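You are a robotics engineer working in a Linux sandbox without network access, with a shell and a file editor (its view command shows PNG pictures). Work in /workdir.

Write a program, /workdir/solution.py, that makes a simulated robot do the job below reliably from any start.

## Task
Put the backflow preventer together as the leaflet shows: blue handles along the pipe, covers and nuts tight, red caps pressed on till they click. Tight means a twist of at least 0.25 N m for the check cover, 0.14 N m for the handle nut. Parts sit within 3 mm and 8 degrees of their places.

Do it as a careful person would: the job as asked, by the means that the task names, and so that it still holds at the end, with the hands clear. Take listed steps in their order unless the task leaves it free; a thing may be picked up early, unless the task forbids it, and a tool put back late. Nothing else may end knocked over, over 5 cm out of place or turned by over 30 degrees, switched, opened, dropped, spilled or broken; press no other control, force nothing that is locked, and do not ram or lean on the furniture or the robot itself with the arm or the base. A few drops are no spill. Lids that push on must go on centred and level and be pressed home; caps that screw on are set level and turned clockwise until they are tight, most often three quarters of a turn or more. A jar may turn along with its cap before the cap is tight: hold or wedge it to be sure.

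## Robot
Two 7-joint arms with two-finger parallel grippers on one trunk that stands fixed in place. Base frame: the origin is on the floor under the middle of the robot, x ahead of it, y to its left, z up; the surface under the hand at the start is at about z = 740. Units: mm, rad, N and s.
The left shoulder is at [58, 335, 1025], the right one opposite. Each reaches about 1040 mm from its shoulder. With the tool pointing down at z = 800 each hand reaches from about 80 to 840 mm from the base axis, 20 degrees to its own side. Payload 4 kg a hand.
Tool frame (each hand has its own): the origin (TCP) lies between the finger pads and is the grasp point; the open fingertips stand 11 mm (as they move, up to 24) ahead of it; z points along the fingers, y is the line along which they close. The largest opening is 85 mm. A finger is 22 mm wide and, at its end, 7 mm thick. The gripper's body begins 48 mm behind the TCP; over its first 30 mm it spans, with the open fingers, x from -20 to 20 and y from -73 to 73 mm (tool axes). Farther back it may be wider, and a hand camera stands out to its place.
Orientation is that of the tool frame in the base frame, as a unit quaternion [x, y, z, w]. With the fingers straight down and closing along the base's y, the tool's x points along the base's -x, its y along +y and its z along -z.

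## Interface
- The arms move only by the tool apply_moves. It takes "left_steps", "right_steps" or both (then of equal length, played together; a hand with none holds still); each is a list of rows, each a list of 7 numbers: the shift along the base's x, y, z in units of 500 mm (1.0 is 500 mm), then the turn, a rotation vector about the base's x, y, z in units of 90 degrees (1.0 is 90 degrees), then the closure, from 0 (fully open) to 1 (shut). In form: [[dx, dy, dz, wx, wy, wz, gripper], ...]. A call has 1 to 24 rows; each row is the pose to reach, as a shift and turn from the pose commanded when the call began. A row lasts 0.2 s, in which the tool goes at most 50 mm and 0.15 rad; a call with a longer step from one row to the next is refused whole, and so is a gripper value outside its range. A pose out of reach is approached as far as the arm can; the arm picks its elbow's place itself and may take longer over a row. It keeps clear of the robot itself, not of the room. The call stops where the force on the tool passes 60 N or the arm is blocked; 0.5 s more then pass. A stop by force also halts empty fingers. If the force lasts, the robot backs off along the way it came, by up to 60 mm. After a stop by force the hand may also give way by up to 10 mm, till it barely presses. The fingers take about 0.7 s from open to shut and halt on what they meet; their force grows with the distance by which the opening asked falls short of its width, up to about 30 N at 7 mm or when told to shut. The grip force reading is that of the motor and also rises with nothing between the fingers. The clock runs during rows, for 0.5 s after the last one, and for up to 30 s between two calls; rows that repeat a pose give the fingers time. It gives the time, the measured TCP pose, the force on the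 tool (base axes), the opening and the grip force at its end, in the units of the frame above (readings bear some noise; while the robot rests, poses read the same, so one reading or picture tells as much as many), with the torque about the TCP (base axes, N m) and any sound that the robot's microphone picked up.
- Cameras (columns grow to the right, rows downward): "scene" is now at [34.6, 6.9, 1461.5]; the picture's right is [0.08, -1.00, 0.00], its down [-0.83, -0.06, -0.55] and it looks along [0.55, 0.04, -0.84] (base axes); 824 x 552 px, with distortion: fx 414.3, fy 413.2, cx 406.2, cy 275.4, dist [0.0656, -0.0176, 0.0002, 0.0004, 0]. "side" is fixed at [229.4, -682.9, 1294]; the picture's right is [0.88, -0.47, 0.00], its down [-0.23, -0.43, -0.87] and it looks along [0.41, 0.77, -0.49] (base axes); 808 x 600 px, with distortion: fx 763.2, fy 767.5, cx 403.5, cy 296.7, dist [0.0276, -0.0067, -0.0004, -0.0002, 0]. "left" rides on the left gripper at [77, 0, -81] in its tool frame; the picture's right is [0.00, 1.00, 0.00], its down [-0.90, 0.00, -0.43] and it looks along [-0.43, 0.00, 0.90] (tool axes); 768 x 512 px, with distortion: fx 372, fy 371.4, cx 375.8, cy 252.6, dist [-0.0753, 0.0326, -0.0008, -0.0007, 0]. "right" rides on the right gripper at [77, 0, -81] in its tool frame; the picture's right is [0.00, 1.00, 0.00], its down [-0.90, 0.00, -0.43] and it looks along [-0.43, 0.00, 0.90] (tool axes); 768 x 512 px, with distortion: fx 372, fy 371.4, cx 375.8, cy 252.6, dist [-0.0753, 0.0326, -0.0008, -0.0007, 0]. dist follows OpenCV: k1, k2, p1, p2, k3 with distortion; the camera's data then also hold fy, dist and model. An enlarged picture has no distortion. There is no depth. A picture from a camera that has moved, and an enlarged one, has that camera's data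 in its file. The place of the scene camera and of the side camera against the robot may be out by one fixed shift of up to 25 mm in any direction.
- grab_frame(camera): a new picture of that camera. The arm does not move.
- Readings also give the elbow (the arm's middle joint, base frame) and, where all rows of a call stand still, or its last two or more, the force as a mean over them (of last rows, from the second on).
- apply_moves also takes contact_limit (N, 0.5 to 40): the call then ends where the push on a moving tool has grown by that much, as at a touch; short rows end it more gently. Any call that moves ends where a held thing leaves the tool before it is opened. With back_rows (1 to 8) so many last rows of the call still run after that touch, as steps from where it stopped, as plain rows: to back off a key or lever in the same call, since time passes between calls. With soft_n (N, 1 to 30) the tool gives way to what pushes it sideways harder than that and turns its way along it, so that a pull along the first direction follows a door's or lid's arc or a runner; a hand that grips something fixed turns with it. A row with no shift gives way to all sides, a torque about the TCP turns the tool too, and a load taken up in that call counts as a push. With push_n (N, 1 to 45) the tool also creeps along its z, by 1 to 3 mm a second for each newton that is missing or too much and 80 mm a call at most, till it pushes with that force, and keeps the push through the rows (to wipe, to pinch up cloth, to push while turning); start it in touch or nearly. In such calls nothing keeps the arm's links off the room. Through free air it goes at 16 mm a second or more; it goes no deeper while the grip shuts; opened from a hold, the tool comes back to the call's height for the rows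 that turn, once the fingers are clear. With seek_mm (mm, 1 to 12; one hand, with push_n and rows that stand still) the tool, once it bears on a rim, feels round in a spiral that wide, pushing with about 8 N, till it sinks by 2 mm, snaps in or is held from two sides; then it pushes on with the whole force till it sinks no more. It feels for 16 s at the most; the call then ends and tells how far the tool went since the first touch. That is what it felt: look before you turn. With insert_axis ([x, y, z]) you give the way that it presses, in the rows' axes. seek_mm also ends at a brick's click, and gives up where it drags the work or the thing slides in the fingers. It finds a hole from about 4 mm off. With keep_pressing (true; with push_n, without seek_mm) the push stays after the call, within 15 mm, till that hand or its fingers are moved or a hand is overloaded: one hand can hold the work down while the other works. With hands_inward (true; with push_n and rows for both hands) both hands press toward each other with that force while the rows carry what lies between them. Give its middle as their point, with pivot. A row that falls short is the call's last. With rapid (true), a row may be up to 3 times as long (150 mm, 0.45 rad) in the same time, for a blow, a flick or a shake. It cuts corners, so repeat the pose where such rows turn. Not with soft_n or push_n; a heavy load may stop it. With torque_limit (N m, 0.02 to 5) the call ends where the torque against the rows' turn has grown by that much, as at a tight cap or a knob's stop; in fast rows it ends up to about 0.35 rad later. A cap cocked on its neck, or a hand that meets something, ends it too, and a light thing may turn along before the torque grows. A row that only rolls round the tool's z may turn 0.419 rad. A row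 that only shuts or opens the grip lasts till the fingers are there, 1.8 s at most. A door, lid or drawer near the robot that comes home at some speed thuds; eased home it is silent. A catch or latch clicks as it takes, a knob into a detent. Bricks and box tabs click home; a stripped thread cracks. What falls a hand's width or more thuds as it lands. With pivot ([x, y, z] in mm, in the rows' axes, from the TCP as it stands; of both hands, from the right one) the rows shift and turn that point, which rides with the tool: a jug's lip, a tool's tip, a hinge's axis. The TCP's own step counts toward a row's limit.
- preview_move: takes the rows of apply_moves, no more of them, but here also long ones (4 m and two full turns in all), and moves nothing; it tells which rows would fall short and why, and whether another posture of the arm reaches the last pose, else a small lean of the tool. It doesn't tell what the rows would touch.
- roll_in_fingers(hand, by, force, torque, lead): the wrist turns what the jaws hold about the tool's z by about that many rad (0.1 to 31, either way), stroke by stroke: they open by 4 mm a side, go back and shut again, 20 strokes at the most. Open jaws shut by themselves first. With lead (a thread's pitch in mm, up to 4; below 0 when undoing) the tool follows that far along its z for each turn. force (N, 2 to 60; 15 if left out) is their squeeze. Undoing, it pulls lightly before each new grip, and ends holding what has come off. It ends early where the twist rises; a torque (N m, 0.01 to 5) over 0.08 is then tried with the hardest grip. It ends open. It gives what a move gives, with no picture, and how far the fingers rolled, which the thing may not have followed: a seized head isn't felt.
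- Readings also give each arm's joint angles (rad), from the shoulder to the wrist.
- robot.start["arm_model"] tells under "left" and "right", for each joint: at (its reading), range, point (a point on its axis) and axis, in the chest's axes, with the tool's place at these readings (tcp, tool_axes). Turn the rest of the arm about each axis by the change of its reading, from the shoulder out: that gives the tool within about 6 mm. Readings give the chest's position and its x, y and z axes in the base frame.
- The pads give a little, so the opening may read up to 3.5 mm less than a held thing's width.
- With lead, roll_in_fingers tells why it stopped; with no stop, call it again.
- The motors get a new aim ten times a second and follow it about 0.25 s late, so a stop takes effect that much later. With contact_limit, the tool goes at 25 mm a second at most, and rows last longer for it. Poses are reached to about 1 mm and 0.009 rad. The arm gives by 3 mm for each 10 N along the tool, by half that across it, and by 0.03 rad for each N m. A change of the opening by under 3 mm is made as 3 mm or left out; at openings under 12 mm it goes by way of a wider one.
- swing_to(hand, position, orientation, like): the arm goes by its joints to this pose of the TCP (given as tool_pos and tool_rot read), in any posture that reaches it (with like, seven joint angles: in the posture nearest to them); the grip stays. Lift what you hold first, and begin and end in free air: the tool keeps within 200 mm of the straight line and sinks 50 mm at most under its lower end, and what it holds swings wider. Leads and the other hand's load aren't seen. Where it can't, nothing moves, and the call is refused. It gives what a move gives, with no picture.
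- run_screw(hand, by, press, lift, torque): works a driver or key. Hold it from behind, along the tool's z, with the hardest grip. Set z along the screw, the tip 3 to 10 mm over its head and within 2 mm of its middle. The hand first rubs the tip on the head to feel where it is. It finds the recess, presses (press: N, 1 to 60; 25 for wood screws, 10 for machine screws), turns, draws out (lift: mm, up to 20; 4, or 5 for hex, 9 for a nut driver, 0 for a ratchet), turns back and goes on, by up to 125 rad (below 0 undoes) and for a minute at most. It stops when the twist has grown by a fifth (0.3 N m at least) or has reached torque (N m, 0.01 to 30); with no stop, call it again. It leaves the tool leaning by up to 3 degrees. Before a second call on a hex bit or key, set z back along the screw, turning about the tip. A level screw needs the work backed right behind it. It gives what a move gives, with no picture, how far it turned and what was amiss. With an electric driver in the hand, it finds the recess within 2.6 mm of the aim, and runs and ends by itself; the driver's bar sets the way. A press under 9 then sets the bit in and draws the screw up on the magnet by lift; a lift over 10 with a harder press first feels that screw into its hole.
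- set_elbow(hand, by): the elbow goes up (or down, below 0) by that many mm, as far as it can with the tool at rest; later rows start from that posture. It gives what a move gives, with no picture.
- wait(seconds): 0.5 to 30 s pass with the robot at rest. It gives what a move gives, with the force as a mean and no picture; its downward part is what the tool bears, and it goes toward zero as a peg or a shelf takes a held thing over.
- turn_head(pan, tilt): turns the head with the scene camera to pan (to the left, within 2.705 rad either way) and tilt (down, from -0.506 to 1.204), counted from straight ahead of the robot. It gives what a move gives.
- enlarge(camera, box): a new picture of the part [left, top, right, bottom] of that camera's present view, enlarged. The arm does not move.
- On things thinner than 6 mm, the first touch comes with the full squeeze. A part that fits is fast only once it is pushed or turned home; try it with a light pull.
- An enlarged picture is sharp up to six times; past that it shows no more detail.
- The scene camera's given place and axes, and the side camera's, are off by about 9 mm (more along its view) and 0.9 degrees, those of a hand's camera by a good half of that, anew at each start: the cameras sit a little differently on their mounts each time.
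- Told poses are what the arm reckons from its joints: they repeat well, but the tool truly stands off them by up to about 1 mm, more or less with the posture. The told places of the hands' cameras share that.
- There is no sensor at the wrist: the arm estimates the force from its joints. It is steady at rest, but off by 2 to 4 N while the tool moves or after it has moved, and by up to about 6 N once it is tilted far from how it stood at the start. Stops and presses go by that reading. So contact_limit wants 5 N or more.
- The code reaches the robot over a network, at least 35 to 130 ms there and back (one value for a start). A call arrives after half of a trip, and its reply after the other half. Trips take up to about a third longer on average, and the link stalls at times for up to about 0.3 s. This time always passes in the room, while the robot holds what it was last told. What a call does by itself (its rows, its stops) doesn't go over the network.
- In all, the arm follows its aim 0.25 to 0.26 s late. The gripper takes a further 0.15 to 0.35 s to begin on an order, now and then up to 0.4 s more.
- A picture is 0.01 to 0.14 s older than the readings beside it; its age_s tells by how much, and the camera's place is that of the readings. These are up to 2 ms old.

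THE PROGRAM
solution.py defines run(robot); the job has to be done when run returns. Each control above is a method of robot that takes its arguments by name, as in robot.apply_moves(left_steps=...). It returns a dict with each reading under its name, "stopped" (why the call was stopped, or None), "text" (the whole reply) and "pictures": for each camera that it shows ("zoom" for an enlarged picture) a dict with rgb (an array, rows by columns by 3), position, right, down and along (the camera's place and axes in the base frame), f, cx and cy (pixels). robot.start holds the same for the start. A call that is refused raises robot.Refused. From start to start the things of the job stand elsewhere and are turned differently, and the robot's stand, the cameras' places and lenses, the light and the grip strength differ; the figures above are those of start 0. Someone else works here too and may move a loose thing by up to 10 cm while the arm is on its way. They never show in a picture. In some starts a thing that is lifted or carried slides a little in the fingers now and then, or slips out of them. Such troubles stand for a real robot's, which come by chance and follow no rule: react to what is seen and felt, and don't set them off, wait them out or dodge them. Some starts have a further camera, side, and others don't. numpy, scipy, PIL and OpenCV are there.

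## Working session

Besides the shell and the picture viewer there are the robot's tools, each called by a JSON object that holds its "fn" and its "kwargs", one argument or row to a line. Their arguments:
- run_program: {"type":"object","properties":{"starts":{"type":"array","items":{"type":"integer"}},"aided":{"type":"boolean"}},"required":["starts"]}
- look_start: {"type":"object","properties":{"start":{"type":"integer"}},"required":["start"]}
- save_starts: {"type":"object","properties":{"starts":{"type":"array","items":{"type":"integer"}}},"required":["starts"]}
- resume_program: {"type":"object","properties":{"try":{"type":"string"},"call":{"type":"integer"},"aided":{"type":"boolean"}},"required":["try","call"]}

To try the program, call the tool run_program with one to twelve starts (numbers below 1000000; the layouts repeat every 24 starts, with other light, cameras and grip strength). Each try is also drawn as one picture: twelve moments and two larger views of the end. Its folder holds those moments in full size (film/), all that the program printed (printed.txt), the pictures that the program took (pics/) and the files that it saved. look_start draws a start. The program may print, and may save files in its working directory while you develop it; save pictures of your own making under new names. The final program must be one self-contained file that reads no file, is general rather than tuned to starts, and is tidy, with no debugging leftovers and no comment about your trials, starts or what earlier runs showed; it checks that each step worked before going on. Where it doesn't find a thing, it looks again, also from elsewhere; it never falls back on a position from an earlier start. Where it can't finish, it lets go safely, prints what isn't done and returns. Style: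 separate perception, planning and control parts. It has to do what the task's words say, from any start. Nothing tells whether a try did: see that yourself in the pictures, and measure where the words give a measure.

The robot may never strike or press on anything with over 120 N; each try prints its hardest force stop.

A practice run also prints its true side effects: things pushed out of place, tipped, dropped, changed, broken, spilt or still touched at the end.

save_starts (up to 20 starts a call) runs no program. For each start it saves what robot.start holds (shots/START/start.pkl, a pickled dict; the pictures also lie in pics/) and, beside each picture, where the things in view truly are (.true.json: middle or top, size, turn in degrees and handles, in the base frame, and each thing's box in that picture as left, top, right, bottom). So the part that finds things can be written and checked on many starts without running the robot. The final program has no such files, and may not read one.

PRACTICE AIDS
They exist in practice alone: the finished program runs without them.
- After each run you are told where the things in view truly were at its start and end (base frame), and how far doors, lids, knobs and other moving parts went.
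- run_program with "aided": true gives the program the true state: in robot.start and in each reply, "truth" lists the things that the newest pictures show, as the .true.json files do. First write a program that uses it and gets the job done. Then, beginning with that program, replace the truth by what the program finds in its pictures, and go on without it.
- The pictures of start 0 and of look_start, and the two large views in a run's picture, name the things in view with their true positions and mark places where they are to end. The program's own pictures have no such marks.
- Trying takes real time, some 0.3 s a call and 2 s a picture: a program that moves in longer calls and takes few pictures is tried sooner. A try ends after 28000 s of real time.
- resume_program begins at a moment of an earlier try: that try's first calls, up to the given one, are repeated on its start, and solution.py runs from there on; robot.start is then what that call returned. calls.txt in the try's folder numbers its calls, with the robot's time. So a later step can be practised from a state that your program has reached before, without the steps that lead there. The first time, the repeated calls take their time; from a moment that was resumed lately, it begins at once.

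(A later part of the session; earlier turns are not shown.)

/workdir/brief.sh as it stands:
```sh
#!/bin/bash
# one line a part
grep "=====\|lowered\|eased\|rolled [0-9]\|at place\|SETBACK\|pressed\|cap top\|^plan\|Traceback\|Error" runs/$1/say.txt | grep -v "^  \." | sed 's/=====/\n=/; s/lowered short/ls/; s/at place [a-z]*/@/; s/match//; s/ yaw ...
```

{"fn": "run_program", "kwargs": {
  "starts": [192,193,194,196,198,199,200,204]
}}

```text
start 192: the program ran to its end; ended at 1842 s after 685 calls; force stops 0; side effects: none; picture: runs/043_start192/film.png
truly, at the start (base frame, mm): backflow preventer middle [610.0, 91.0, 785.0], turned -29.0 degrees; check seat middle [568.0, 498.0, 764.0], turned 109.0 degrees; check poppet middle [516.0, 315.0, 763.0], turned 71.0 degrees; check spring middle [434.0, 358.0, 756.0], turned 89.0 degrees; cover gasket middle [665.0, 330.0, 761.0], turned -90.0 degrees; tee handle middle [669.0, 538.0, 752.0], turned -149.0 degrees; check seat middle [595.0, -150.0, 765.0], turned -90.0 degrees; check poppet middle [595.0, -220.0, 776.0], turned -90.0 degrees; check spring middle [478.0, -208.0, 756.0], turned -13.0 degrees; cover gasket middle [665.0, -150.0, 761.0], turned -90.0 degrees; tee handle middle [810.0, -99.0, 752.0], turned 104.0 degrees; check cover middle [665.0, 405.0, 768.0], turned -90.0 degrees; handle nut middle [730.0, 480.0, 760.0], turned -90.0 degrees; test cock cap middle [738.0, 320.0, 757.0], turned -106.0 degrees; check cover middle [665.0, -225.0, 769.0], turned -90.0 degrees; handle nut middle [730.0, -300.0, 761.0], turned -90.0 degrees
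truly, at the end (base frame, mm): backflow preventer middle [566.0, 121.0, 785.0], turned -30.0 degrees; check seat middle [602.0, 100.0, 817.0], turned 65.0 degrees; check poppet middle [603.0, 99.0, 825.0], turned 41.0 degrees; check spring middle [603.0, 98.0, 830.0], turned 58.0 degrees; cover gasket middle [602.0, 100.0, 825.0], turned -108.0 degrees; tee handle middle [677.0, 58.0, 813.0], turned 156.0 degrees; check seat middle [530.0, 142.0, 817.0], turned -59.0 degrees; check poppet middle [530.0, 142.0, 825.0], turned -61.0 degrees; check spring middle [531.0, 142.0, 830.0], turned 18.0 degrees; cover gasket middle [529.0, 142.0, 825.0], turned -61.0 degrees; tee handle middle [454.0, 185.0, 813.0], turned -26.0 degrees; check cover middle [602.0, 100.0, 834.0], turned -129.0 degrees; handle nut middle [677.0, 58.0, 822.0], turned -128.0 degrees; test cock cap middle [546.0, 86.0, 804.0], turned -132.0 degrees; check cover middle [529.0, 142.0, 834.0], turned -51.0 degrees; handle nut middle [454.0, 185.0, 822.0], turned -38.0 degrees
Setback at the caps: the cap has moved
Setback at the caps: the cap is not where it was seen
Setback at the caps: the fingers met something beside the cap
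Setback at the caps: the fingers met something beside the cap
The backflow preventer is put together.

start 193: the program ran to its end; ended at 1714 s after 640 calls; force stops 0; side effects: none; picture: runs/043_start193/film.png
truly, at the start (base frame, mm): backflow preventer middle [551.0, 56.0, 785.0], turned -20.0 degrees; check seat middle [396.0, 406.0, 755.0], turned 119.0 degrees; check poppet middle [580.0, 430.0, 772.0], turned -175.0 degrees; check spring middle [394.0, 234.0, 756.0], turned 176.0 degrees; cover gasket middle [621.0, 287.0, 761.0], turned -91.0 degrees; tee handle middle [624.0, 437.0, 754.0], turned -91.0 degrees; check seat middle [545.0, -200.0, 765.0], turned -90.0 degrees; check poppet middle [545.0, -270.0, 776.0], turned -90.0 degrees; check spring middle [335.0, -210.0, 756.0], turned 142.0 degrees; cover gasket middle [615.0, -200.0, 761.0], turned -90.0 degrees; tee handle middle [730.0, -177.0, 755.0], turned 100.0 degrees; check cover middle [622.0, 362.0, 768.0], turned -91.0 degrees; handle nut middle [689.0, 435.0, 760.0], turned -91.0 degrees; test cock cap middle [707.0, 480.0, 757.0], turned -104.0 degrees; check cover middle [615.0, -275.0, 769.0], turned -90.0 degrees; handle nut middle [680.0, -350.0, 761.0], turned -90.0 degrees
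truly, at the end (base frame, mm): backflow preventer middle [530.0, 50.0, 785.0], turned -21.0 degrees; check seat middle [491.0, 65.0, 817.0], turned 67.0 degrees; check poppet middle [569.0, 35.0, 825.0], turned 132.0 degrees; check spring middle [570.0, 36.0, 830.0], turned 143.0 degrees; cover gasket middle [568.0, 35.0, 825.0], turned -110.0 degrees; tee handle middle [649.0, 4.0, 813.0], turned 164.0 degrees; check seat middle [569.0, 35.0, 817.0], turned -68.0 degrees; check poppet middle [491.0, 65.0, 825.0], turned -66.0 degrees; check spring middle [490.0, 65.0, 830.0], turned 155.0 degrees; cover gasket middle [491.0, 65.0, 825.0], turned -83.0 degrees; tee handle middle [410.0, 96.0, 813.0], turned -17.0 degrees; check cover middle [491.0, 65.0, 834.0], turned -136.0 degrees; handle nut middle [649.0, 4.0, 822.0], turned -136.0 degrees; test cock cap middle [596.0, -18.0, 804.0], turned -161.0 degrees; check cover middle [569.0, 35.0, 834.0], turned -60.0 degrees; handle nut middle [410.0, 96.0, 822.0], turned -45.0 degrees
Setback at the nuts: stopped in row 6 (left hand): the held thing left the tool; the commanded pose is now the measured one
The backflow preventer is put together.

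start 194: the program ran to its end; ended at 1824 s after 691 calls; force stops 0; side effects: none; picture: runs/043_start194/film.png
truly, at the start (base frame, mm): backflow preventer middle [643.0, 198.0, 785.0], turned 151.0 degrees; check seat middle [483.0, 433.0, 760.0], turned 169.0 degrees; check poppet middle [435.0, 570.0, 750.0], turned 77.0 degrees; check spring middle [575.0, 643.0, 756.0], turned -81.0 degrees; cover gasket middle [613.0, 421.0, 761.0], turned -92.0 degrees; tee handle middle [617.0, 571.0, 754.0], turned -91.0 degrees; check seat middle [534.0, 7.0, 760.0], turned -47.0 degrees; check poppet middle [546.0, -68.0, 772.0], turned 68.0 degrees; check spring middle [430.0, -8.0, 756.0], turned -77.0 degrees; cover gasket middle [615.0, -50.0, 761.0], turned -90.0 degrees; tee handle middle [735.0, -117.0, 755.0], turned -139.0 degrees; check cover middle [615.0, 496.0, 768.0], turned -91.0 degrees; handle nut middle [682.0, 569.0, 760.0], turned -91.0 degrees; test cock cap middle [670.0, 529.0, 757.0], turned 36.0 degrees; check cover middle [648.0, -130.0, 769.0], turned 12.0 degrees; handle nut middle [680.0, -200.0, 761.0], turned -90.0 degrees
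truly, at the end (base frame, mm): backflow preventer middle [544.0, 162.0, 785.0], turned 152.0 degrees; check seat middle [582.0, 143.0, 817.0], turned -172.0 degrees; check poppet middle [508.0, 183.0, 825.0], turned -114.0 degrees; check spring middle [584.0, 143.0, 830.0], turned 172.0 degrees; cover gasket middle [581.0, 143.0, 825.0], turned -72.0 degrees; tee handle middle [658.0, 102.0, 813.0], turned 158.0 degrees; check seat middle [508.0, 182.0, 817.0], turned -46.0 degrees; check poppet middle [582.0, 143.0, 825.0], turned 96.0 degrees; check spring middle [508.0, 183.0, 830.0], turned -48.0 degrees; cover gasket middle [508.0, 182.0, 825.0], turned 3.0 degrees; tee handle middle [431.0, 222.0, 813.0], turned 154.0 degrees; check cover middle [582.0, 143.0, 834.0], turned -174.0 degrees; handle nut middle [658.0, 102.0, 822.0], turned -124.0 degrees; test cock cap middle [639.0, 157.0, 804.0], turned 9.0 degrees; check cover middle [507.0, 182.0, 834.0], turned 11.0 degrees; handle nut middle [431.0, 222.0, 822.0], turned -34.0 degrees
Setback at the poppets: a pose was out of reach
Setback at the nuts: the nut is not where it was seen
The backflow preventer is put together.

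start 196: the program ran to its end; ended at 2884 s after 1158 calls; force stops 0; side effects: none; picture: runs/043_start196/film.png
truly, at the start (base frame, mm): backflow preventer middle [635.0, 207.0, 785.0], turned 4.0 degrees; check seat middle [519.0, 423.0, 764.0], turned 44.0 degrees; check poppet middle [457.0, 382.0, 763.0], turned -54.0 degrees; check spring middle [498.0, 317.0, 747.0], turned -5.0 degrees; cover gasket middle [615.0, 380.0, 761.0], turned -90.0 degrees; tee handle middle [674.0, 603.0, 749.0], turned 1.0 degrees; check seat middle [545.0, -100.0, 765.0], turned -90.0 degrees; check poppet middle [530.0, -7.0, 750.0], turned 48.0 degrees; check spring middle [463.0, -143.0, 756.0], turned 121.0 degrees; cover gasket middle [615.0, -100.0, 761.0], turned -90.0 degrees; tee handle middle [682.0, -128.0, 755.0], turned 129.0 degrees; check cover middle [625.0, 483.0, 768.0], turned -160.0 degrees; handle nut middle [680.0, 530.0, 760.0], turned -90.0 degrees; test cock cap middle [709.0, 444.0, 757.0], turned -110.0 degrees; check cover middle [598.0, -210.0, 769.0], turned 29.0 degrees; handle nut middle [680.0, -250.0, 761.0], turned -90.0 degrees
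truly, at the end (base frame, mm): backflow preventer middle [578.0, 153.0, 785.0], turned 6.0 degrees; check seat middle [620.0, 157.0, 817.0], turned 5.0 degrees; check poppet middle [621.0, 158.0, 825.0], turned -85.0 degrees; check spring middle [620.0, 159.0, 830.0], turned -117.0 degrees; cover gasket middle [620.0, 157.0, 825.0], turned -158.0 degrees; tee handle middle [705.0, 165.0, 813.0], turned 5.0 degrees; check seat middle [536.0, 149.0, 817.0], turned -69.0 degrees; check poppet middle [537.0, 149.0, 825.0], turned -58.0 degrees; check spring middle [538.0, 148.0, 830.0], turned 138.0 degrees; cover gasket middle [536.0, 149.0, 825.0], turned -102.0 degrees; tee handle middle [451.0, 141.0, 813.0], turned 4.0 degrees; check cover middle [620.0, 157.0, 834.0], turned 180.0 degrees; handle nut middle [706.0, 166.0, 822.0], turned -110.0 degrees; test cock cap middle [668.0, 122.0, 804.0], turned -145.0 degrees; check cover middle [536.0, 149.0, 834.0], turned 59.0 degrees; handle nut middle [451.0, 141.0, 822.0], turned -51.0 degrees
Setback at the caps: the cap is not where it was seen
Setback at the springs: the spring is not where it was seen
Setback at the springs: the spring does not go in
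Setback at the springs: the spring is not seen at its place
Setback at the gaskets: the gasket has not come off its peg
Setback at the covers: the spring is no longer seen at its place
Setback at the covers: stopped in row 8 (right hand): the held thing left the tool; the commanded pose is now the measured one
Setback at the handles: stopped in row 6 (right hand): the held thing left the tool; the commanded pose is now the measured one
Setback at the handles: stopped in row 20 (left hand): the held thing left the tool; the commanded pose is now the measured one
Setback at the nuts: the nut is not where it was seen
The backflow preventer is put together.

start 198: the program ran to its end; ended at 1857 s after 702 calls; force stops 0; side effects: none; picture: runs/043_start198/film.png
truly, at the start (base frame, mm): backflow preventer middle [595.0, 31.0, 785.0], turned 33.0 degrees; check seat middle [418.0, 236.0, 755.0], turned -27.0 degrees; check poppet middle [473.0, 536.0, 750.0], turned -101.0 degrees; check spring middle [522.0, 310.0, 765.0], turned 161.0 degrees; cover gasket middle [615.0, 280.0, 761.0], turned -90.0 degrees; tee handle middle [697.0, 494.0, 752.0], turned 95.0 degrees; check seat middle [555.0, -214.0, 765.0], turned 177.0 degrees; check poppet middle [545.0, -270.0, 776.0], turned -90.0 degrees; check spring middle [356.0, -378.0, 756.0], turned -156.0 degrees; cover gasket middle [615.0, -200.0, 761.0], turned -90.0 degrees; tee handle middle [740.0, -235.0, 755.0], turned 168.0 degrees; check cover middle [615.0, 355.0, 768.0], turned -90.0 degrees; handle nut middle [680.0, 430.0, 760.0], turned -90.0 degrees; test cock cap middle [689.0, 282.0, 757.0], turned 67.0 degrees; check cover middle [615.0, -275.0, 769.0], turned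 -90.0 degrees; handle nut middle [680.0, -350.0, 761.0], turned -90.0 degrees
truly, at the end (base frame, mm): backflow preventer middle [570.0, 46.0, 785.0], turned 32.0 degrees; check seat middle [606.0, 69.0, 817.0], turned -39.0 degrees; check poppet middle [606.0, 69.0, 825.0], turned 96.0 degrees; check spring middle [608.0, 69.0, 830.0], turned 134.0 degrees; cover gasket middle [605.0, 69.0, 825.0], turned -148.0 degrees; tee handle middle [679.0, 114.0, 813.0], turned 38.0 degrees; check seat middle [535.0, 23.0, 817.0], turned -165.0 degrees; check poppet middle [536.0, 23.0, 825.0], turned -59.0 degrees; check spring middle [536.0, 25.0, 830.0], turned -125.0 degrees; cover gasket middle [535.0, 23.0, 825.0], turned -44.0 degrees; tee handle middle [462.0, -22.0, 813.0], turned -144.0 degrees; check cover middle [606.0, 68.0, 834.0], turned -127.0 degrees; handle nut middle [679.0, 114.0, 822.0], turned -109.0 degrees; test cock cap middle [664.0, 58.0, 804.0], turned 43.0 degrees; check cover middle [535.0, 24.0, 834.0], turned -65.0 degrees; handle nut middle [462.0, -22.0, 822.0], turned -67.0 degrees
Setback at the poppets: stopped in row 7 (left hand): the held thing left the tool; the commanded pose is now the measured one
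Setback at the covers: the spring is no longer seen at its place
Setback at the nuts: no nut was found
The backflow preventer is put together.

start 199: the program ran to its end; ended at 1997 s after 687 calls; force stops 0; side effects: none; picture: runs/043_start199/film.png
truly, at the start (base frame, mm): backflow preventer middle [628.0, -46.0, 785.0], turned 172.0 degrees; check seat middle [474.0, 261.0, 755.0], turned -180.0 degrees; check poppet middle [448.0, 148.0, 763.0], turned 144.0 degrees; check spring middle [504.0, 199.0, 765.0], turned 148.0 degrees; cover gasket middle [615.0, 180.0, 761.0], turned -90.0 degrees; tee handle middle [646.0, 387.0, 750.0], turned -1.0 degrees; check seat middle [545.0, -300.0, 765.0], turned -90.0 degrees; check poppet middle [545.0, -370.0, 776.0], turned -90.0 degrees; check spring middle [556.0, -424.0, 766.0], turned 46.0 degrees; cover gasket middle [615.0, -300.0, 761.0], turned -90.0 degrees; tee handle middle [751.0, -320.0, 755.0], turned -92.0 degrees; check cover middle [615.0, 286.0, 768.0], turned -17.0 degrees; handle nut middle [680.0, 330.0, 760.0], turned -90.0 degrees; test cock cap middle [711.0, 349.0, 757.0], turned -122.0 degrees; check cover middle [615.0, -375.0, 769.0], turned -90.0 degrees; handle nut middle [680.0, -450.0, 761.0], turned -90.0 degrees
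truly, at the end (base frame, mm): backflow preventer middle [557.0, -79.0, 785.0], turned 171.0 degrees; check seat middle [515.0, -73.0, 817.0], turned 154.0 degrees; check poppet middle [515.0, -74.0, 825.0], turned 135.0 degrees; check spring middle [514.0, -73.0, 830.0], turned 128.0 degrees; cover gasket middle [515.0, -73.0, 825.0], turned -124.0 degrees; tee handle middle [430.0, -60.0, 813.0], turned -4.0 degrees; check seat middle [598.0, -85.0, 817.0], turned -68.0 degrees; check poppet middle [599.0, -85.0, 825.0], turned -69.0 degrees; check spring middle [600.0, -84.0, 830.0], turned 82.0 degrees; cover gasket middle [598.0, -86.0, 825.0], turned -83.0 degrees; tee handle middle [683.0, -98.0, 813.0], turned 168.0 degrees; check cover middle [515.0, -73.0, 834.0], turned -75.0 degrees; handle nut middle [430.0, -60.0, 822.0], turned -156.0 degrees; test cock cap middle [478.0, -26.0, 804.0], turned -162.0 degrees; check cover middle [598.0, -85.0, 834.0], turned -75.0 degrees; handle nut middle [683.0, -99.0, 822.0], turned -76.0 degrees
Setback at the caps: the cap has moved
Setback at the caps: the cap is not where it was seen
The backflow preventer is put together.

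start 200: the program ran to its end; ended at 1735 s after 620 calls; force stops 0; side effects: none; picture: runs/043_start200/film.png
truly, at the start (base frame, mm): backflow preventer middle [621.0, 201.0, 785.0], turned -87.0 degrees; check seat middle [483.0, 447.0, 760.0], turned -121.0 degrees; check poppet middle [446.0, 359.0, 750.0], turned -81.0 degrees; check spring middle [573.0, 553.0, 765.0], turned -72.0 degrees; cover gasket middle [615.0, 430.0, 761.0], turned -90.0 degrees; tee handle middle [615.0, 580.0, 754.0], turned -90.0 degrees; check seat middle [538.0, 5.0, 760.0], turned 18.0 degrees; check poppet middle [545.0, -120.0, 776.0], turned -90.0 degrees; check spring middle [369.0, -73.0, 756.0], turned 171.0 degrees; cover gasket middle [615.0, -50.0, 761.0], turned -90.0 degrees; tee handle middle [687.0, -167.0, 755.0], turned -177.0 degrees; check cover middle [684.0, 504.0, 768.0], turned -1.0 degrees; handle nut middle [680.0, 580.0, 760.0], turned -90.0 degrees; test cock cap middle [654.0, 618.0, 757.0], turned -54.0 degrees; check cover middle [615.0, -125.0, 769.0], turned -90.0 degrees; handle nut middle [680.0, -200.0, 761.0], turned -90.0 degrees
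truly, at the end (base frame, mm): backflow preventer middle [533.0, 194.0, 785.0], turned -87.0 degrees; check seat middle [531.0, 236.0, 817.0], turned -179.0 degrees; check poppet middle [531.0, 237.0, 825.0], turned -179.0 degrees; check spring middle [531.0, 238.0, 830.0], turned -122.0 degrees; cover gasket middle [535.0, 152.0, 825.0], turned -127.0 degrees; tee handle middle [527.0, 322.0, 813.0], turned 92.0 degrees; check seat middle [535.0, 152.0, 817.0], turned 81.0 degrees; check poppet middle [536.0, 153.0, 825.0], turned -72.0 degrees; check spring middle [535.0, 153.0, 830.0], turned -163.0 degrees; cover gasket middle [531.0, 236.0, 825.0], turned -22.0 degrees; tee handle middle [540.0, 66.0, 813.0], turned -87.0 degrees; check cover middle [531.0, 236.0, 834.0], turned -43.0 degrees; handle nut middle [527.0, 322.0, 822.0], turned -96.0 degrees; test cock cap middle [489.0, 278.0, 804.0], turned -95.0 degrees; check cover middle [536.0, 152.0, 834.0], turned -48.0 degrees; handle nut middle [540.0, 66.0, 822.0], turned -62.0 degrees
The backflow preventer is put together.

start 204: the program ran to its end; ended at 1711 s after 653 calls; force stops 0; side effects: none; picture: runs/043_start204/film.png
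truly, at the start (base frame, mm): backflow preventer middle [598.0, 28.0, 785.0], turned 27.0 degrees; check seat middle [375.0, 339.0, 755.0], turned 54.0 degrees; check poppet middle [507.0, 214.0, 772.0], turned -61.0 degrees; check spring middle [488.0, 443.0, 756.0], turned -97.0 degrees; cover gasket middle [615.0, 230.0, 761.0], turned -90.0 degrees; tee handle middle [668.0, 443.0, 751.0], turned -128.0 degrees; check seat middle [532.0, -204.0, 764.0], turned -115.0 degrees; check poppet middle [541.0, -313.0, 776.0], turned -85.0 degrees; check spring middle [516.0, -398.0, 765.0], turned -37.0 degrees; cover gasket middle [604.0, -236.0, 761.0], turned -85.0 degrees; tee handle middle [707.0, -321.0, 754.0], turned 166.0 degrees; check cover middle [615.0, 305.0, 768.0], turned -90.0 degrees; handle nut middle [680.0, 380.0, 760.0], turned -90.0 degrees; test cock cap middle [675.0, 205.0, 757.0], turned 139.0 degrees; check cover middle [601.0, -310.0, 768.0], turned -99.0 degrees; handle nut middle [683.0, -379.0, 760.0], turned -85.0 degrees
truly, at the end (base frame, mm): backflow preventer middle [557.0, 34.0, 785.0], turned 28.0 degrees; check seat middle [594.0, 54.0, 817.0], turned 21.0 degrees; check poppet middle [595.0, 54.0, 825.0], turned -74.0 degrees; check spring middle [521.0, 14.0, 830.0], turned -146.0 degrees; cover gasket middle [594.0, 54.0, 825.0], turned -137.0 degrees; tee handle middle [670.0, 94.0, 813.0], turned -147.0 degrees; check seat middle [521.0, 14.0, 817.0], turned -88.0 degrees; check poppet middle [521.0, 14.0, 825.0], turned -47.0 degrees; check spring middle [596.0, 54.0, 830.0], turned 7.0 degrees; cover gasket middle [521.0, 14.0, 825.0], turned -74.0 degrees; tee handle middle [444.0, -27.0, 813.0], turned -146.0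 degrees; check cover middle [520.0, 14.0, 834.0], turned -130.0 degrees; handle nut middle [670.0, 94.0, 822.0], turned -115.0 degrees; test cock cap middle [652.0, 39.0, 804.0], turned 125.0 degrees; check cover middle [594.0, 53.0, 834.0], turned -54.0 degrees; handle nut middle [444.0, -27.0, 822.0], turned -56.0 degrees
Setback at the springs: stopped in row 5 (right hand): the held thing left the tool; the commanded pose is now the measured one
The backflow preventer is put together.
```

```bash
cd /workdir && ./brief.sh 043_start192 330 | head -12; echo; ./brief.sh 043_start196 500; echo; grep -n "SETBACK\|^stock" runs/043_start198/say.txt | cut -c1-600
```

```text
cap right (0, -40) [ 674. -285. 757.] 166.3 real 276  SETBACK cap Setback the cap has moved 
cap right (86, -40) [ 673. -285. 757.] 206.5 real 322 SETBACK cap Missing the cap is not where it was seen 
cap right (86, -40) [ 586. -285. 758.] 262.0 real 414  SETBACK cap Setback the fingers met something beside the cap 
cap right (86, -40) [ 586. -285. 757.] 304.0 real 474  SETBACK cap Setback the fingers met something beside the cap 
cap right (86, -40) [ 587. -284. 757.] 324.2 real 518  ls 0.64 [-0.13 -0.13]  @ [-0.1 -0.12 1.74] tilt 0.4 0.80 HOME cap top 73.27 [] cap top 72.27 ['heard: snap']  @ [0.32 0.03 0.82] tilt 0.2 0.76 HOME 
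cap left (0, -40) [739. 321. 756.] 375.5 real 604  ls 6.98 [ 0.21 -0.11] eased short 0.38  @ [ 0.19 -0.14 1.61] tilt 0.5 0.64 HOME cap top 73.49 [] cap top 72.39 ['heard: snap']  @ [-0.27 0.19 0.38] tilt 0.3 0.73 HOME 
cap right (-86, -40) [ 809. -284. 758.] 437.4 real 694 plan (10, 11, 7) w 16.8 cost 1.4 lean 10 -> (-86, -40) cost 0.6 drop 0.0 lean 10 ls 6.98 [0.17 0.24] eased short 0.29  @ [0.1 0.18 1.75] tilt 0.0 0.82 HOME cap top 72.27 ['heard: snap']  @ [-0.02 0.22 0.59] tilt 0.2 0.83 HOME 
seat left (42, 0) [569. 499. 762.] 499.8 real 782 plan (0, 27, 5) w 36 cost 1.6 lean 0 -> (42, 0) cost 1.0 drop 0.8 lean 0 ls -0.20 [-0.09 -0.1 ]  @ [-0.18 -0.12 0.45] tilt 0.1 0.81 HOME 
seat right (-42, 0) [ 595. -150. 764.] 542.1 real 838 plan (0, 27, 5) w 36 cost 1.7 lean 0 -> (-42, 0) cost 1.0 drop 0.8 lean 0 ls 0.17 [-0.59 0.09]  @ [-0.39 0.13 0.64] tilt 0.2 0.85 HOME 
poppet left (42, 0) [517. 316. 761.] 585.4 real 900  ls 0.81 [0.38 0.47]  @ [0.5 0.45 0.74] tilt 0.5 0.68 HOME 
poppet right (-42, 0) [ 595. -220. 775.] 629.0 real 958  ls 0.32 [0.31 0.41]  @ [ 0.17 0.4 -0.05] tilt 0.4 0.70 HOME 


cap right (0, -40) [ 623. -334. 757.] 166.2 real 310 SETBACK cap Missing the cap is not where it was seen 
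cap left (86, -40) [706. 444. 753.] 238.1 real 416  ls 7.52 [0.73 0.23] eased short 0.02  @ [0.06 0.07 2.15] tilt 0.3 0.66 HOME cap top 72.45 [] cap top 71.55 ['heard: snap']  @ [-0.07 -0.04 1.06] tilt 0.6 0.71 HOME 
cap right (-86, -40) [761. -89. 759.] 316.0 real 522 plan (10, 11, 7) w 16.8 cost 0.9 lean 10 -> (-86, -40) cost 0.7 drop 0.0 lean 10 ls 0.38 [ 0.19 -0.5 ]  @ [ 0.24 -0.06 1.76] tilt 0.2 0.78 HOME cap top 70.79 ['heard: snap']  @ [-0.31 -0.05 0.4 ] tilt 0.2 0.80 HOME 
cap right (0, -40) [778. -47. 752.] 370.3 real 600 plan (90, 11, 2) w 16.8 cost 13.7 lean 15 -> [380. 0. 743.92] cost 41.3 drop 0.0 lean 62 
cap left (0, -40) [376. 1. 751.] 411.6 real 654  ls 6.42 [0.71 0.48] eased short 0.32  @ [-0.21 0.14 2.21] tilt 0.5 0.67 HOME cap top 72.36 [] cap top 71.06 ['heard: snap']  @ [-0.15 0.12 0.63] tilt 0.4 0.71 HOME 
seat left (42, 0) [516. 421. 762.] 474.7 real 741 plan (0, 27, 5) w 36 cost 1.6 lean 0 -> (42, 0) cost 1.0 drop 0.8 lean 0 ls 0.30 [-0.09 -0.15]  @ [-0.32 0.18 -0.02] tilt 0.1 0.74 HOME 
seat right (-42, 0) [ 546. -100. 767.] 510.5 real 794 plan (0, 27, 5) w 36 cost 1.6 lean 0 -> (-42, 0) cost 1.0 drop 0.8 lean 0 ls 0.03 [-0.4 0.03]  @ [-0.43 0.07 0.32] tilt 0.1 0.82 HOME 
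poppet left (42, 0) [457. 380. 760.] 550.8 real 850  ls -0.07 [-0.02 -0.1 ]  @ [ 0.16 -0.61 0.29] tilt 0.5 0.67 HOME 
poppet right (-42, 0) [533. -8. 753.] 594.6 real 909 plan (-80, 39, 2) w 9 cost 30.4 lean 25 -> (-42, 0) cost 43.6 drop 3.5 lean 80 ls -0.20 [-0.02 0.28]  @ [-0.01 0.07 -0.13] tilt 0.4 0.89 HOME 
spring right (-42, 0) [ 464. -142. 756.] 647.3 real 979  ls 0.94 [0.33 0.29]  @ [ 0.38 -0.05 -0.45] tilt 0.1 0.65 HOME 
spring left (42, 0) [679. 530. 757.] 688.8 real 1042 SETBACK spring Missing the spring is not where it was seen 
spring left (42, 0) [503. 317. 747.] 752.2 real 1144 plan (-70, 28, 2) w 15.5 cost 9.1 lean 21 -> (42, 0) cost 34.0 drop 3.3 lean 70 ls 34.47 [0.45 0.34] ls 32.26 [ 0.86 -0.52] ls 35.78 [-0.51 1.33] ls 35.80 [ 1.2 -2.9] ls 35.74 [-0.77 2.06] SETBACK spring Setback the spring does not go in  @ [-1.2 0.35 0.88] tilt 0.6 0.12 no  @ [ 5.32 15.25 5.39] tilt 40.5 0.27 no  @ [0.01 0.06 0.86] tilt 0.3 0.81 HOME  @ [ 0.16 -0.47 0.75] tilt 0.1 0.64 HOME 
spring left (42, 0) [420. -23. 747.] 890.1 real 1384 plan (60, 28, 2) w 15.5 cost 10.5 lean 29 -> (42, 0) cost 28.9 drop 2.8 lean 60 ls 6.83 [0.63 0.27] ls 6.42 [1.91 0.05] ls 10.35 [-1.36 -0.23] ls 9.62 [ 3.97 -0.09] ls 3.74 [-3.5 -0.99]  @ [-0.04 -0.07 -1.64] tilt 0.9 0.00 no  @ [ 0.24 -0.17 1.7 ] tilt 0.8 0.10 no  @ [-10.6 -14.6 20.33] tilt 64.9 0.28 no SETBACK spring Missing the spring is not seen at its place  @ [ 0.49 -0.24 -0. ] tilt 0.5 0.01 no  @ [-21.47 -0.41 21.87] tilt 105.2 0.26 no 
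spring left (42, 0) [599. 121. 776.] 1087.7 real 1702 plan (80, 28, 2) w 15.5 cost 62.0 lean 31 -> [340. 80. 741.99] cost 30.0 drop 0.0 lean 65 
spring left (42, 0) [340. 76. 759.] 1138.8 real 1774  ls 1.60 [0.22 0.35]  @ [-0.19 0.28 -1.08] tilt 0.7 0.52 HOME 
gasket left (42, 0) [617. 379. 760.] 1177.8 real 1830 plan (3.141592653589793,) w 8.8 cost -11.8 lean 36 -> (42, 0) cost 8.1 drop 0.0 lean 36 SETBACK gasket Setback the gasket has not come off its peg 
gasket left (42, 0) [616. 380. 762.] 1207.3 real 1876 plan (3.141592653589793,) w 8.8 cost -11.7 lean 36 -> (42, 0) cost 8.1 drop 0.0 lean 36 ls -0.40 [ 0.33 -0.65]  @ [-0.45 0.25 1.11] tilt 1.9 0.29 no  @ [-0.01 0.82 0.83] tilt 3.4 0.32 no  @ [0.55 1.7 6.59] tilt 14.0 0.60 no pressed gasket left -0.04 pressed gasket left -0.25  @ [-0.31 -0.27 0.5 ] tilt 0.9 0.60 HOME  @ [0.02 0. 1.7 ] tilt 0.9 0.60 HOME  @ [ 0.01 -0.11 1.8 ] tilt 0.1 0.60 HOME 
gasket right (-42, 0) [ 615. -100. 760.] 1308.3 real 2033 plan (0,) w 8.8 cost -11.8 lean 36 -> (-42, 0) cost 8.1 drop 0.0 lean 36 ls 4.89 [0.34 0.57]  @ [-0.21 0.43 0.68] tilt 0.2 0.72 HOME  @ [-0.11 -0.11 0.86] tilt 0.7 0.63 HOME  @ [-0.08 -0.14 0.91] tilt 0.0 0.63 HOME  @ [-0.27 -0.03 0.52] tilt 0.1 0.85 HOME  @ [-0.04 -0.38 0.01] tilt 0.1 0.66 HOME  @ [ 1.02 -0.92 -1.25] tilt 1.1 0.59 HOME  @ [-0.57 0.22 0.7 ] tilt 0.5 0.68 HOME  @ [0.14 0.13 0.8 ] tilt 0.2 0.85 HOME  @ [0.44 0.44 0.31] tilt
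cover left (42, 0) [625. 483. 766.] 1385.7 real 2149  ls -0.07 [0.09 0.35] r 7.5 h 77.5 tips 102.68 r 7.5 h 75.7 tips 103.48 r 3.8 h 74.8 tips 101.38  @ [0.23 0.14 0. ] tilt 0.2 0.73 HOME  @ [ 0.08 0.06 -0.51] tilt 0.3 0.85 HOME  @ [ 0.33 -0.35 -0.76] tilt 0.2 0.65 HOME  @ [ 0.14 -0.13 -0.41] tilt 0.9 0.35 no  @ [-0.39 0.24 -0.26] tilt 0.5 0.66 HOME SETBACK cover Setback the spring is no longer seen at its place  @ [ 0.52 -1.13 -0.49] tilt 0.4 0.62 HOME 
cover right (-42, 0) [ 598. -209. 769.] 1541.2 real 2565  SETBACK cover Missing stopped in row 8 (right hand): the held thing left the tool; the commanded pose is now the measured one  @ [-0.61 1. -0.45] tilt 2.8 0.00 no  @ [ 7.79 5.8 -5.68] tilt 13.8 0.00 no  @ [-0.21 0.15 0.6 ] tilt 0.0 0.86 HOME  @ [-0.09 -0.13 0.22] tilt 0.3 0.66 HOME  @ [ 1. -1.14 -0.19] tilt 1.1 0.61 HOME  @ [-0.45 0.08 1.71] tilt 0.7 0.61 HOME 
cover left (-42, 0) [576. -27. 761.] 1647.7 real 2696  ls -0.49 [-0.05 0.2 ] r 7.5 h 77.5 tips 101.59 r 7.5 h 75.7 tips 102.89 r 3.5 h 74.9 tips 102.59  @ [-0.16 0.36 -0.42] tilt 0.5 0.69 HOME 
handle right (-128, 0) [ 683. -129. 754.] 1786.1 real 3143  SETBACK handle Missing stopped in row 6 (right hand): the held thing left the tool; the commanded pose is now the measured one  @ [-0.21 -1.11 -0.52] tilt 1.8 0.00 no  @ [-4.93 -1.38 -2.94] tilt 88.2 0.00 no 
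handle right (-128, 0) [614. -54. 753.] 1882.3 real 3261 plan (10, 5.5, 2) w 57.2 cost 8.7 lean 26 -> [420. -80. 740.] cost 2.6 drop 0.0 lean 10 
handle right (-128, 0) [420. -80. 746.] 1927.2 real 3315  ls 0.72 [-0.1 -0.36]  @ [ 0.12 -0.02 1.1 ] tilt 0.7 0.78 HOME 
handle left (128, 0) [673. 600. 753.] 1961.1 real 3380 plan (-70, 5.5, 3.5) w 57.2 cost 7.6 lean 21 -> [340. 280. 745.02] cost 12.8 drop 0.5 lean 35 SETBACK handle Missing stopped in row 20 (left hand): the held thing left the tool; the commanded pose is now the measured one 
handle left (128, 0) [357. 275. 747.] 2033.9 real 3473  ls 1.05 [ 0.17 -0.01]  @ [ 0.4 -0.18 1.39] tilt 1.3 0.77 HOME 
nut right (-128, 0) [ 680. -250. 762.] 2081.9 real 3557  ls 0.74 [0.16 0.43] r 7.5 h 84.8 tips 88.66 r 7.5 h 83.3 tips 81.56 r 7.5 h 81.8 tips 79.96 r 7.5 h 80.3 tips 79.46 r 7.5 h 78.8 tips 78.96 r 7.5 h 77.3 tips 80.66 r 4.9 h 76.4 tips 80.76  @ [0.12 0.08 0.34] tilt 0.6 0.85 HOME 
nut left (128, 0) [753. 477. 771.] 2452.6 real 4814 SETBACK nut Missing the nut is not where it was seen 
nut left (128, 0) [680. 527. 763.] 2511.4 real 4889  ls 0.41 [-0.12 -0.17] r 7.5 h 84.8 tips 86.22 r 7.5 h 83.3 tips 80.62 r 7.5 h 81.8 tips 79.42 r 7.5 h 80.3 tips 79.22 r 7.5 h 78.8 tips 80.12 r 7.5 h 77.3 tips 81.62 r 4.9 h 76.4 tips 80.82  @ [-0.26 -0.02 0.16] tilt 0.7 0.74 HOME 


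63:stock cover[616. 356. 770.] t0 r0.64; cover[ 613. -273.  768.] t0 r0.55; handle[697. 494. 753.] t13 r0.94; handle[ 739. -234.  754.] t0 r0.75; poppet[474. 536. 751.] t103 r0.75; poppet[ 544. -269.  774.] t0 r0.51; cap[ 679. -317.  756.] t0 r0.70; cap[689. 283. 758.] t0 r0.68; cap[ 620. -328.  768.] t0 r0.63; seat[ 554. -212.  764.] t0 r0.60; seat[418. 237. 757.] t0 r0.59; gasket[615. 281. 762.] t0 r0.56; gasket[ 613. -198.  760.] t0 r0.53; spring[ 357. -374.  762.] t0 r0.61; spring[522. 310. 762.] t1 r0.50; nut[680. 431. 763.] t26 r0.63; nut[ 679. -349.  759.] t0 r0.60;
247:SETBACK poppet Missing stopped in row 7 (left hand): the held thing left the tool; the commanded pose is now the measured one
264:stock cover[615. 355. 769.] t0 r0.67; cover[ 615. -272.  769.] t0 r0.55; handle[698. 494. 752.] t13 r0.83; handle[ 740. -232.  755.] t0 r0.73; poppet[310. 378. 753.] t89 r0.65; poppet[ 545. -266.  769.] t0 r0.50; gasket[615. 280. 760.] t0 r0.59; gasket[ 615. -197.  761.] t0 r0.54; spring[ 353. -378.  754.] t0 r0.60; spring[522. 311. 763.] t0 r0.52; nut[ 681. -347.  760.] t0 r0.47;
476:SETBACK cover Setback the spring is no longer seen at its place
669:SETBACK nut Missing no nut was found
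687:stock nut[680. 431. 764.] t0 r0.49;
```

View /workdir/runs/043_start196/film.png

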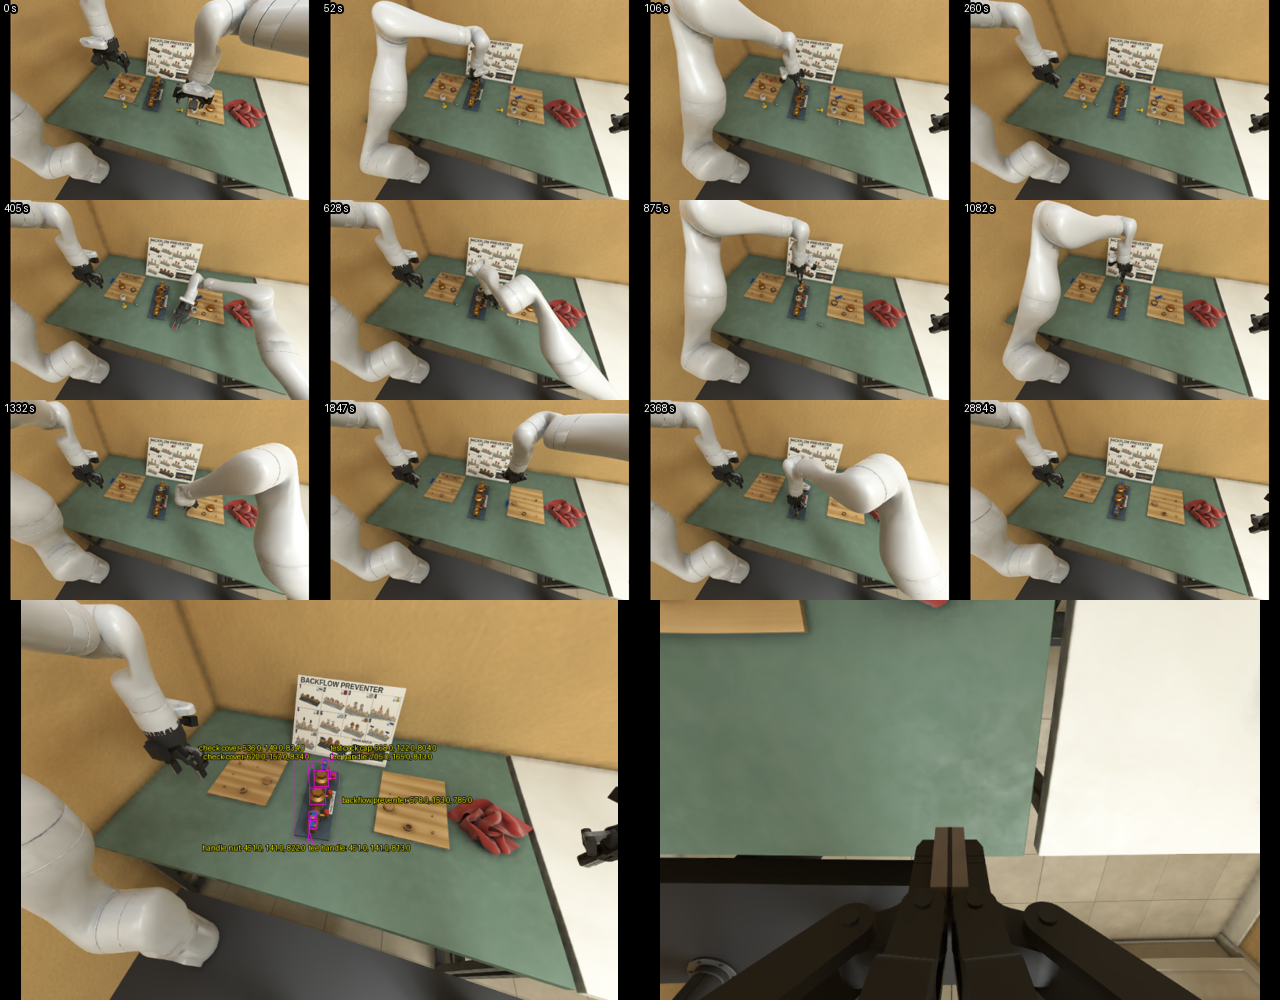

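```bash
cd /workdir && awk '/===== cap right \(86, -40\) \[ 586/{c++} c>=1' runs/043_start192/say.txt | head -48 | cut -c1-260
```

```text
===== cap right (86, -40) [ 586. -285.  758.] 262.0 real 414
  .152 284.1  right_s=9 [573.7, -284.4, 855.3] F[-1.5, -1.2, 2.1] T0.03 o40.0/0.0 e1316 q[-0.8, 0.6, 1.1, -0.6]
  .154 289.4  right_s=23 [579.7, -290.9, 856.3] F[-1.2, -2.0, 1.7] T0.04 o40.0/0.1 e1370 q[-0.2, -0.0, 0.6, -2.4]
inspect cap [ 586.43 -284.6   757.  ] moved [-0.06 -0.07 -0.83] foot 749.0 tilt 0.0 match 0.76 out 0.77
plan (0, 11, 7) w 16.8 cost 0.1 lean 0 -> (86, -40) cost 0.0 drop 0.0 lean 0
  .156 296.6  right_s=24 [587.0, -284.5, 796.6] F[-2.0, -1.5, 2.4] T0.12 o26.8/0.1 e1281 q[-0.7, 0.7, 1.0, -0.6]
  .157 297.4  right_s=1 [587.0, -284.5, 796.8] F[-2.1, -1.6, 2.4] T0.12 o26.8/0.0 e1283 q[-0.7, 0.7, 1.0, -0.6]
last look match 0.76 all 0.76 [ 0.1  -0.02  0.  ]
  .159 298.8  right_s=3 [586.0, -284.7, 796.9] F[-1.5, -1.3, 1.3] T0.04 o26.8/0.0 e1283 q[-0.7, 0.7, 1.0, -0.6]
  .160 300.9  contact=6.0 right_s=8 [586.0, -284.3, 781.4] F[-1.7, -1.4, 3.3] T-0.04 o26.8/0.0 e1276 q[-0.7, 0.7, 0.9, -0.6] stopped in row 8 (right hand): TOUCH
SETBACK cap Setback the fingers met something beside the cap
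  .161 302.1  right_s=2 [586.3, -284.3, 780.9] F[-1.5, -0.9, 2.4] T-0.02 o34.8/0.1 e1276 q[-0.7, 0.7, 0.9, -0.6]
  .162 304.0  right_s=6 [586.2, -284.2, 811.0] F[-2.1, -1.4, 0.6] T-0.06 o34.8/0.1 e1291 q[-0.7, 0.6, 1.0, -0.6]
===== cap right (86, -40) [ 586. -285.  757.] 304.0 real 474
  .163 305.9  right_s=6 [575.0, -279.9, 854.7] F[-2.5, -1.5, 1.0] T-0.09 o40.0/0.0 e1324 q[-0.7, 0.5, 1.0, -0.9]
  .165 311.3  right_s=23 [582.1, -277.2, 854.6] F[-2.1, -1.2, 0.5] T0.19 o40.0/0.1 e1277 q[-1.1, 1.1, 1.2, 1.1]
inspect cap [ 586.66 -284.5   757.01] moved [0.23 0.11 0.  ] foot 749.0 tilt 0.0 match 0.73 out 0.77
plan (0, 11, 7) w 16.8 cost 0.2 lean 0 -> (86, -40) cost 0.0 drop 0.0 lean 0
  .167 317.3  right_s=18 [586.7, -284.6, 796.4] F[-1.4, -1.7, 2.4] T0.07 o26.8/0.0 e1268 q[-0.8, 0.8, 1.0, -0.2]
last look match 0.81 all 0.76 [-0.04  0.08  0.  ]
  .169 318.7  right_s=3 [586.6, -284.5, 796.7] F[-1.2, -1.8, 1.0] T0.06 o26.8/0.0 e1271 q[-0.8, 0.8, 1.0, -0.2]
  .170 320.9  contact=6.0 right_s=8 [586.9, -284.3, 781.3] F[-2.2, -0.3, 3.5] T0.01 o26.8/0.0 e1263 q[-0.8, 0.8, 1.0, -0.2] stopped in row 8 (right hand): TOUCH
SETBACK cap Setback the fingers met something beside the cap
  .171 322.4  right_s=2 [586.9, -284.3, 781.2] F[-1.8, -0.3, 2.7] T0.0 o34.8/0.1 e1263 q[-0.8, 0.8, 1.0, -0.2]
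  .172 324.2  right_s=6 [586.9, -284.3, 811.2] F[-1.5, -1.4, 1.5] T0.04 o34.8/0.1 e1279 q[-0.8, 0.7, 1.0, -0.2]
===== cap right (86, -40) [ 587. -284.  757.] 324.2 real 518
  .173 326.3  right_s=7 [574.0, -284.6, 854.5] F[-1.7, -1.0, 0.8] T0.07 o40.0/0.0 e1315 q[-0.8, 0.6, 1.1, -0.6]
  .175 331.7  right_s=23 [580.0, -290.2, 855.0] F[-1.6, -1.3, 2.8] T0.05 o40.0/0.2 e1368 q[-0.2, -0.0, 0.7, -2.4]
inspect cap [ 586.14 -284.18  757.  ] moved [-0.51  0.32 -0.  ] foot 749.0 tilt 0.0 match 0.75 out 0.77
plan (0, 11, 7) w 16.8 cost 0.3 lean 0 -> (86, -40) cost 0.0 drop 0.0 lean 0
  .177 338.0  right_s=20 [585.6, -284.0, 796.6] F[-1.7, -2.6, 2.3] T0.01 o26.8/0.0 e1297 q[-0.6, 0.5, 0.9, -1.1]
last look match 0.65 all 0.71 [-0.03  0.05  0.  ]
  .179 339.4  right_s=3 [586.5, -284.5, 796.8] F[-1.8, -2.4, 1.1] T0.06 o26.8/0.1 e1297 q[-0.6, 0.6, 0.9, -1.0]
  .180 341.6  contact=6.0 right_s=8 [586.5, -284.2, 777.3] F[-1.7, -1.4, 1.9] T0.09 o26.8/0.1 e1287 q[-0.5, 0.6, 0.9, -1.1]
  .181 343.1  right_s=2 [586.4, -283.9, 777.5] F[-2.1, -1.4, 2.0] T0.07 o16.8/26.5 e1287 q[-0.5, 0.6, 0.9, -1.1]
  .182 345.7  contact=15 right_s=10 [586.5, -284.2, 802.7] F[-0.9, -1.2, 0.6] T-0.05 o16.8/26.1 e1300 q[-0.6, 0.5, 0.9, -1.0]
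load cap shift [ 0.33 -0.01  0.03] turn [ 0.1  0.3 -0.1] match 0.73
  .184 349.4  right_s=14 [621.0, 42.9, 886.6] F[-1.0, -1.3, 0.7] T0.02 o16.8/26.3 e1208 q[-0.8, 0.7, 1.5, -0.3]
body [-0.74  0.56 -0.67] [-0.06  0.08 -0.05] z 739.26 seen 0.98 match 0.72
  .186 351.4  right_s=6 [620.8, 43.0, 839.3] F[-1.1, -1.5, 1.6] T0.02 o16.8/26.9 e1194 q[-0.7, 0.7, 1.4, -0.3]
load cap shift [ 0.43 -0.03 -0.18] turn [0.1 0.1 0. ] match 0.79
body [ 0.06 -0.39  0.09] [-0.06  0.05  0.08] z 739.34 seen 0.84 match 0.72
correct [-0.31 -0.02  0.36] [-0.07 -0.19  0.11]
  .189 353.0  right_s=3 [620.8, 43.2, 840.6] F[-0.7, -1.4, 1.5] T0.04 o16.8/26.1 e1194 q[-0.7, 0.7, 1.4, -0.3]
  .190 355.6  contact=6.0 right_s=10 [620.4, 42.9, 825.2] F[-1.8, -1.0, 2.8] T0.04 o16.8/26.2 e1187 q[-0.8, 0.7, 1.4, -0.3] stopped in row 10 (right hand): TOUCH
lowered short 0.64 [-0.13 -0.13]
  .191 357.0  right_s=2 [620.3, 42.9, 825.2] F[-1.8, -1.0, 2.2] T0.03 o24.8/0.0 e1187 q[-0.8, 0.7, 1.4, -0.3]
  .192 358.9  right_s=6 [620.5, 43.1, 855.1] F[-1.4, -1.5, 0.6] T0.05 o24.8/0.1 e1199 q[-0.8, 0.7, 1.5, -0.3]
```

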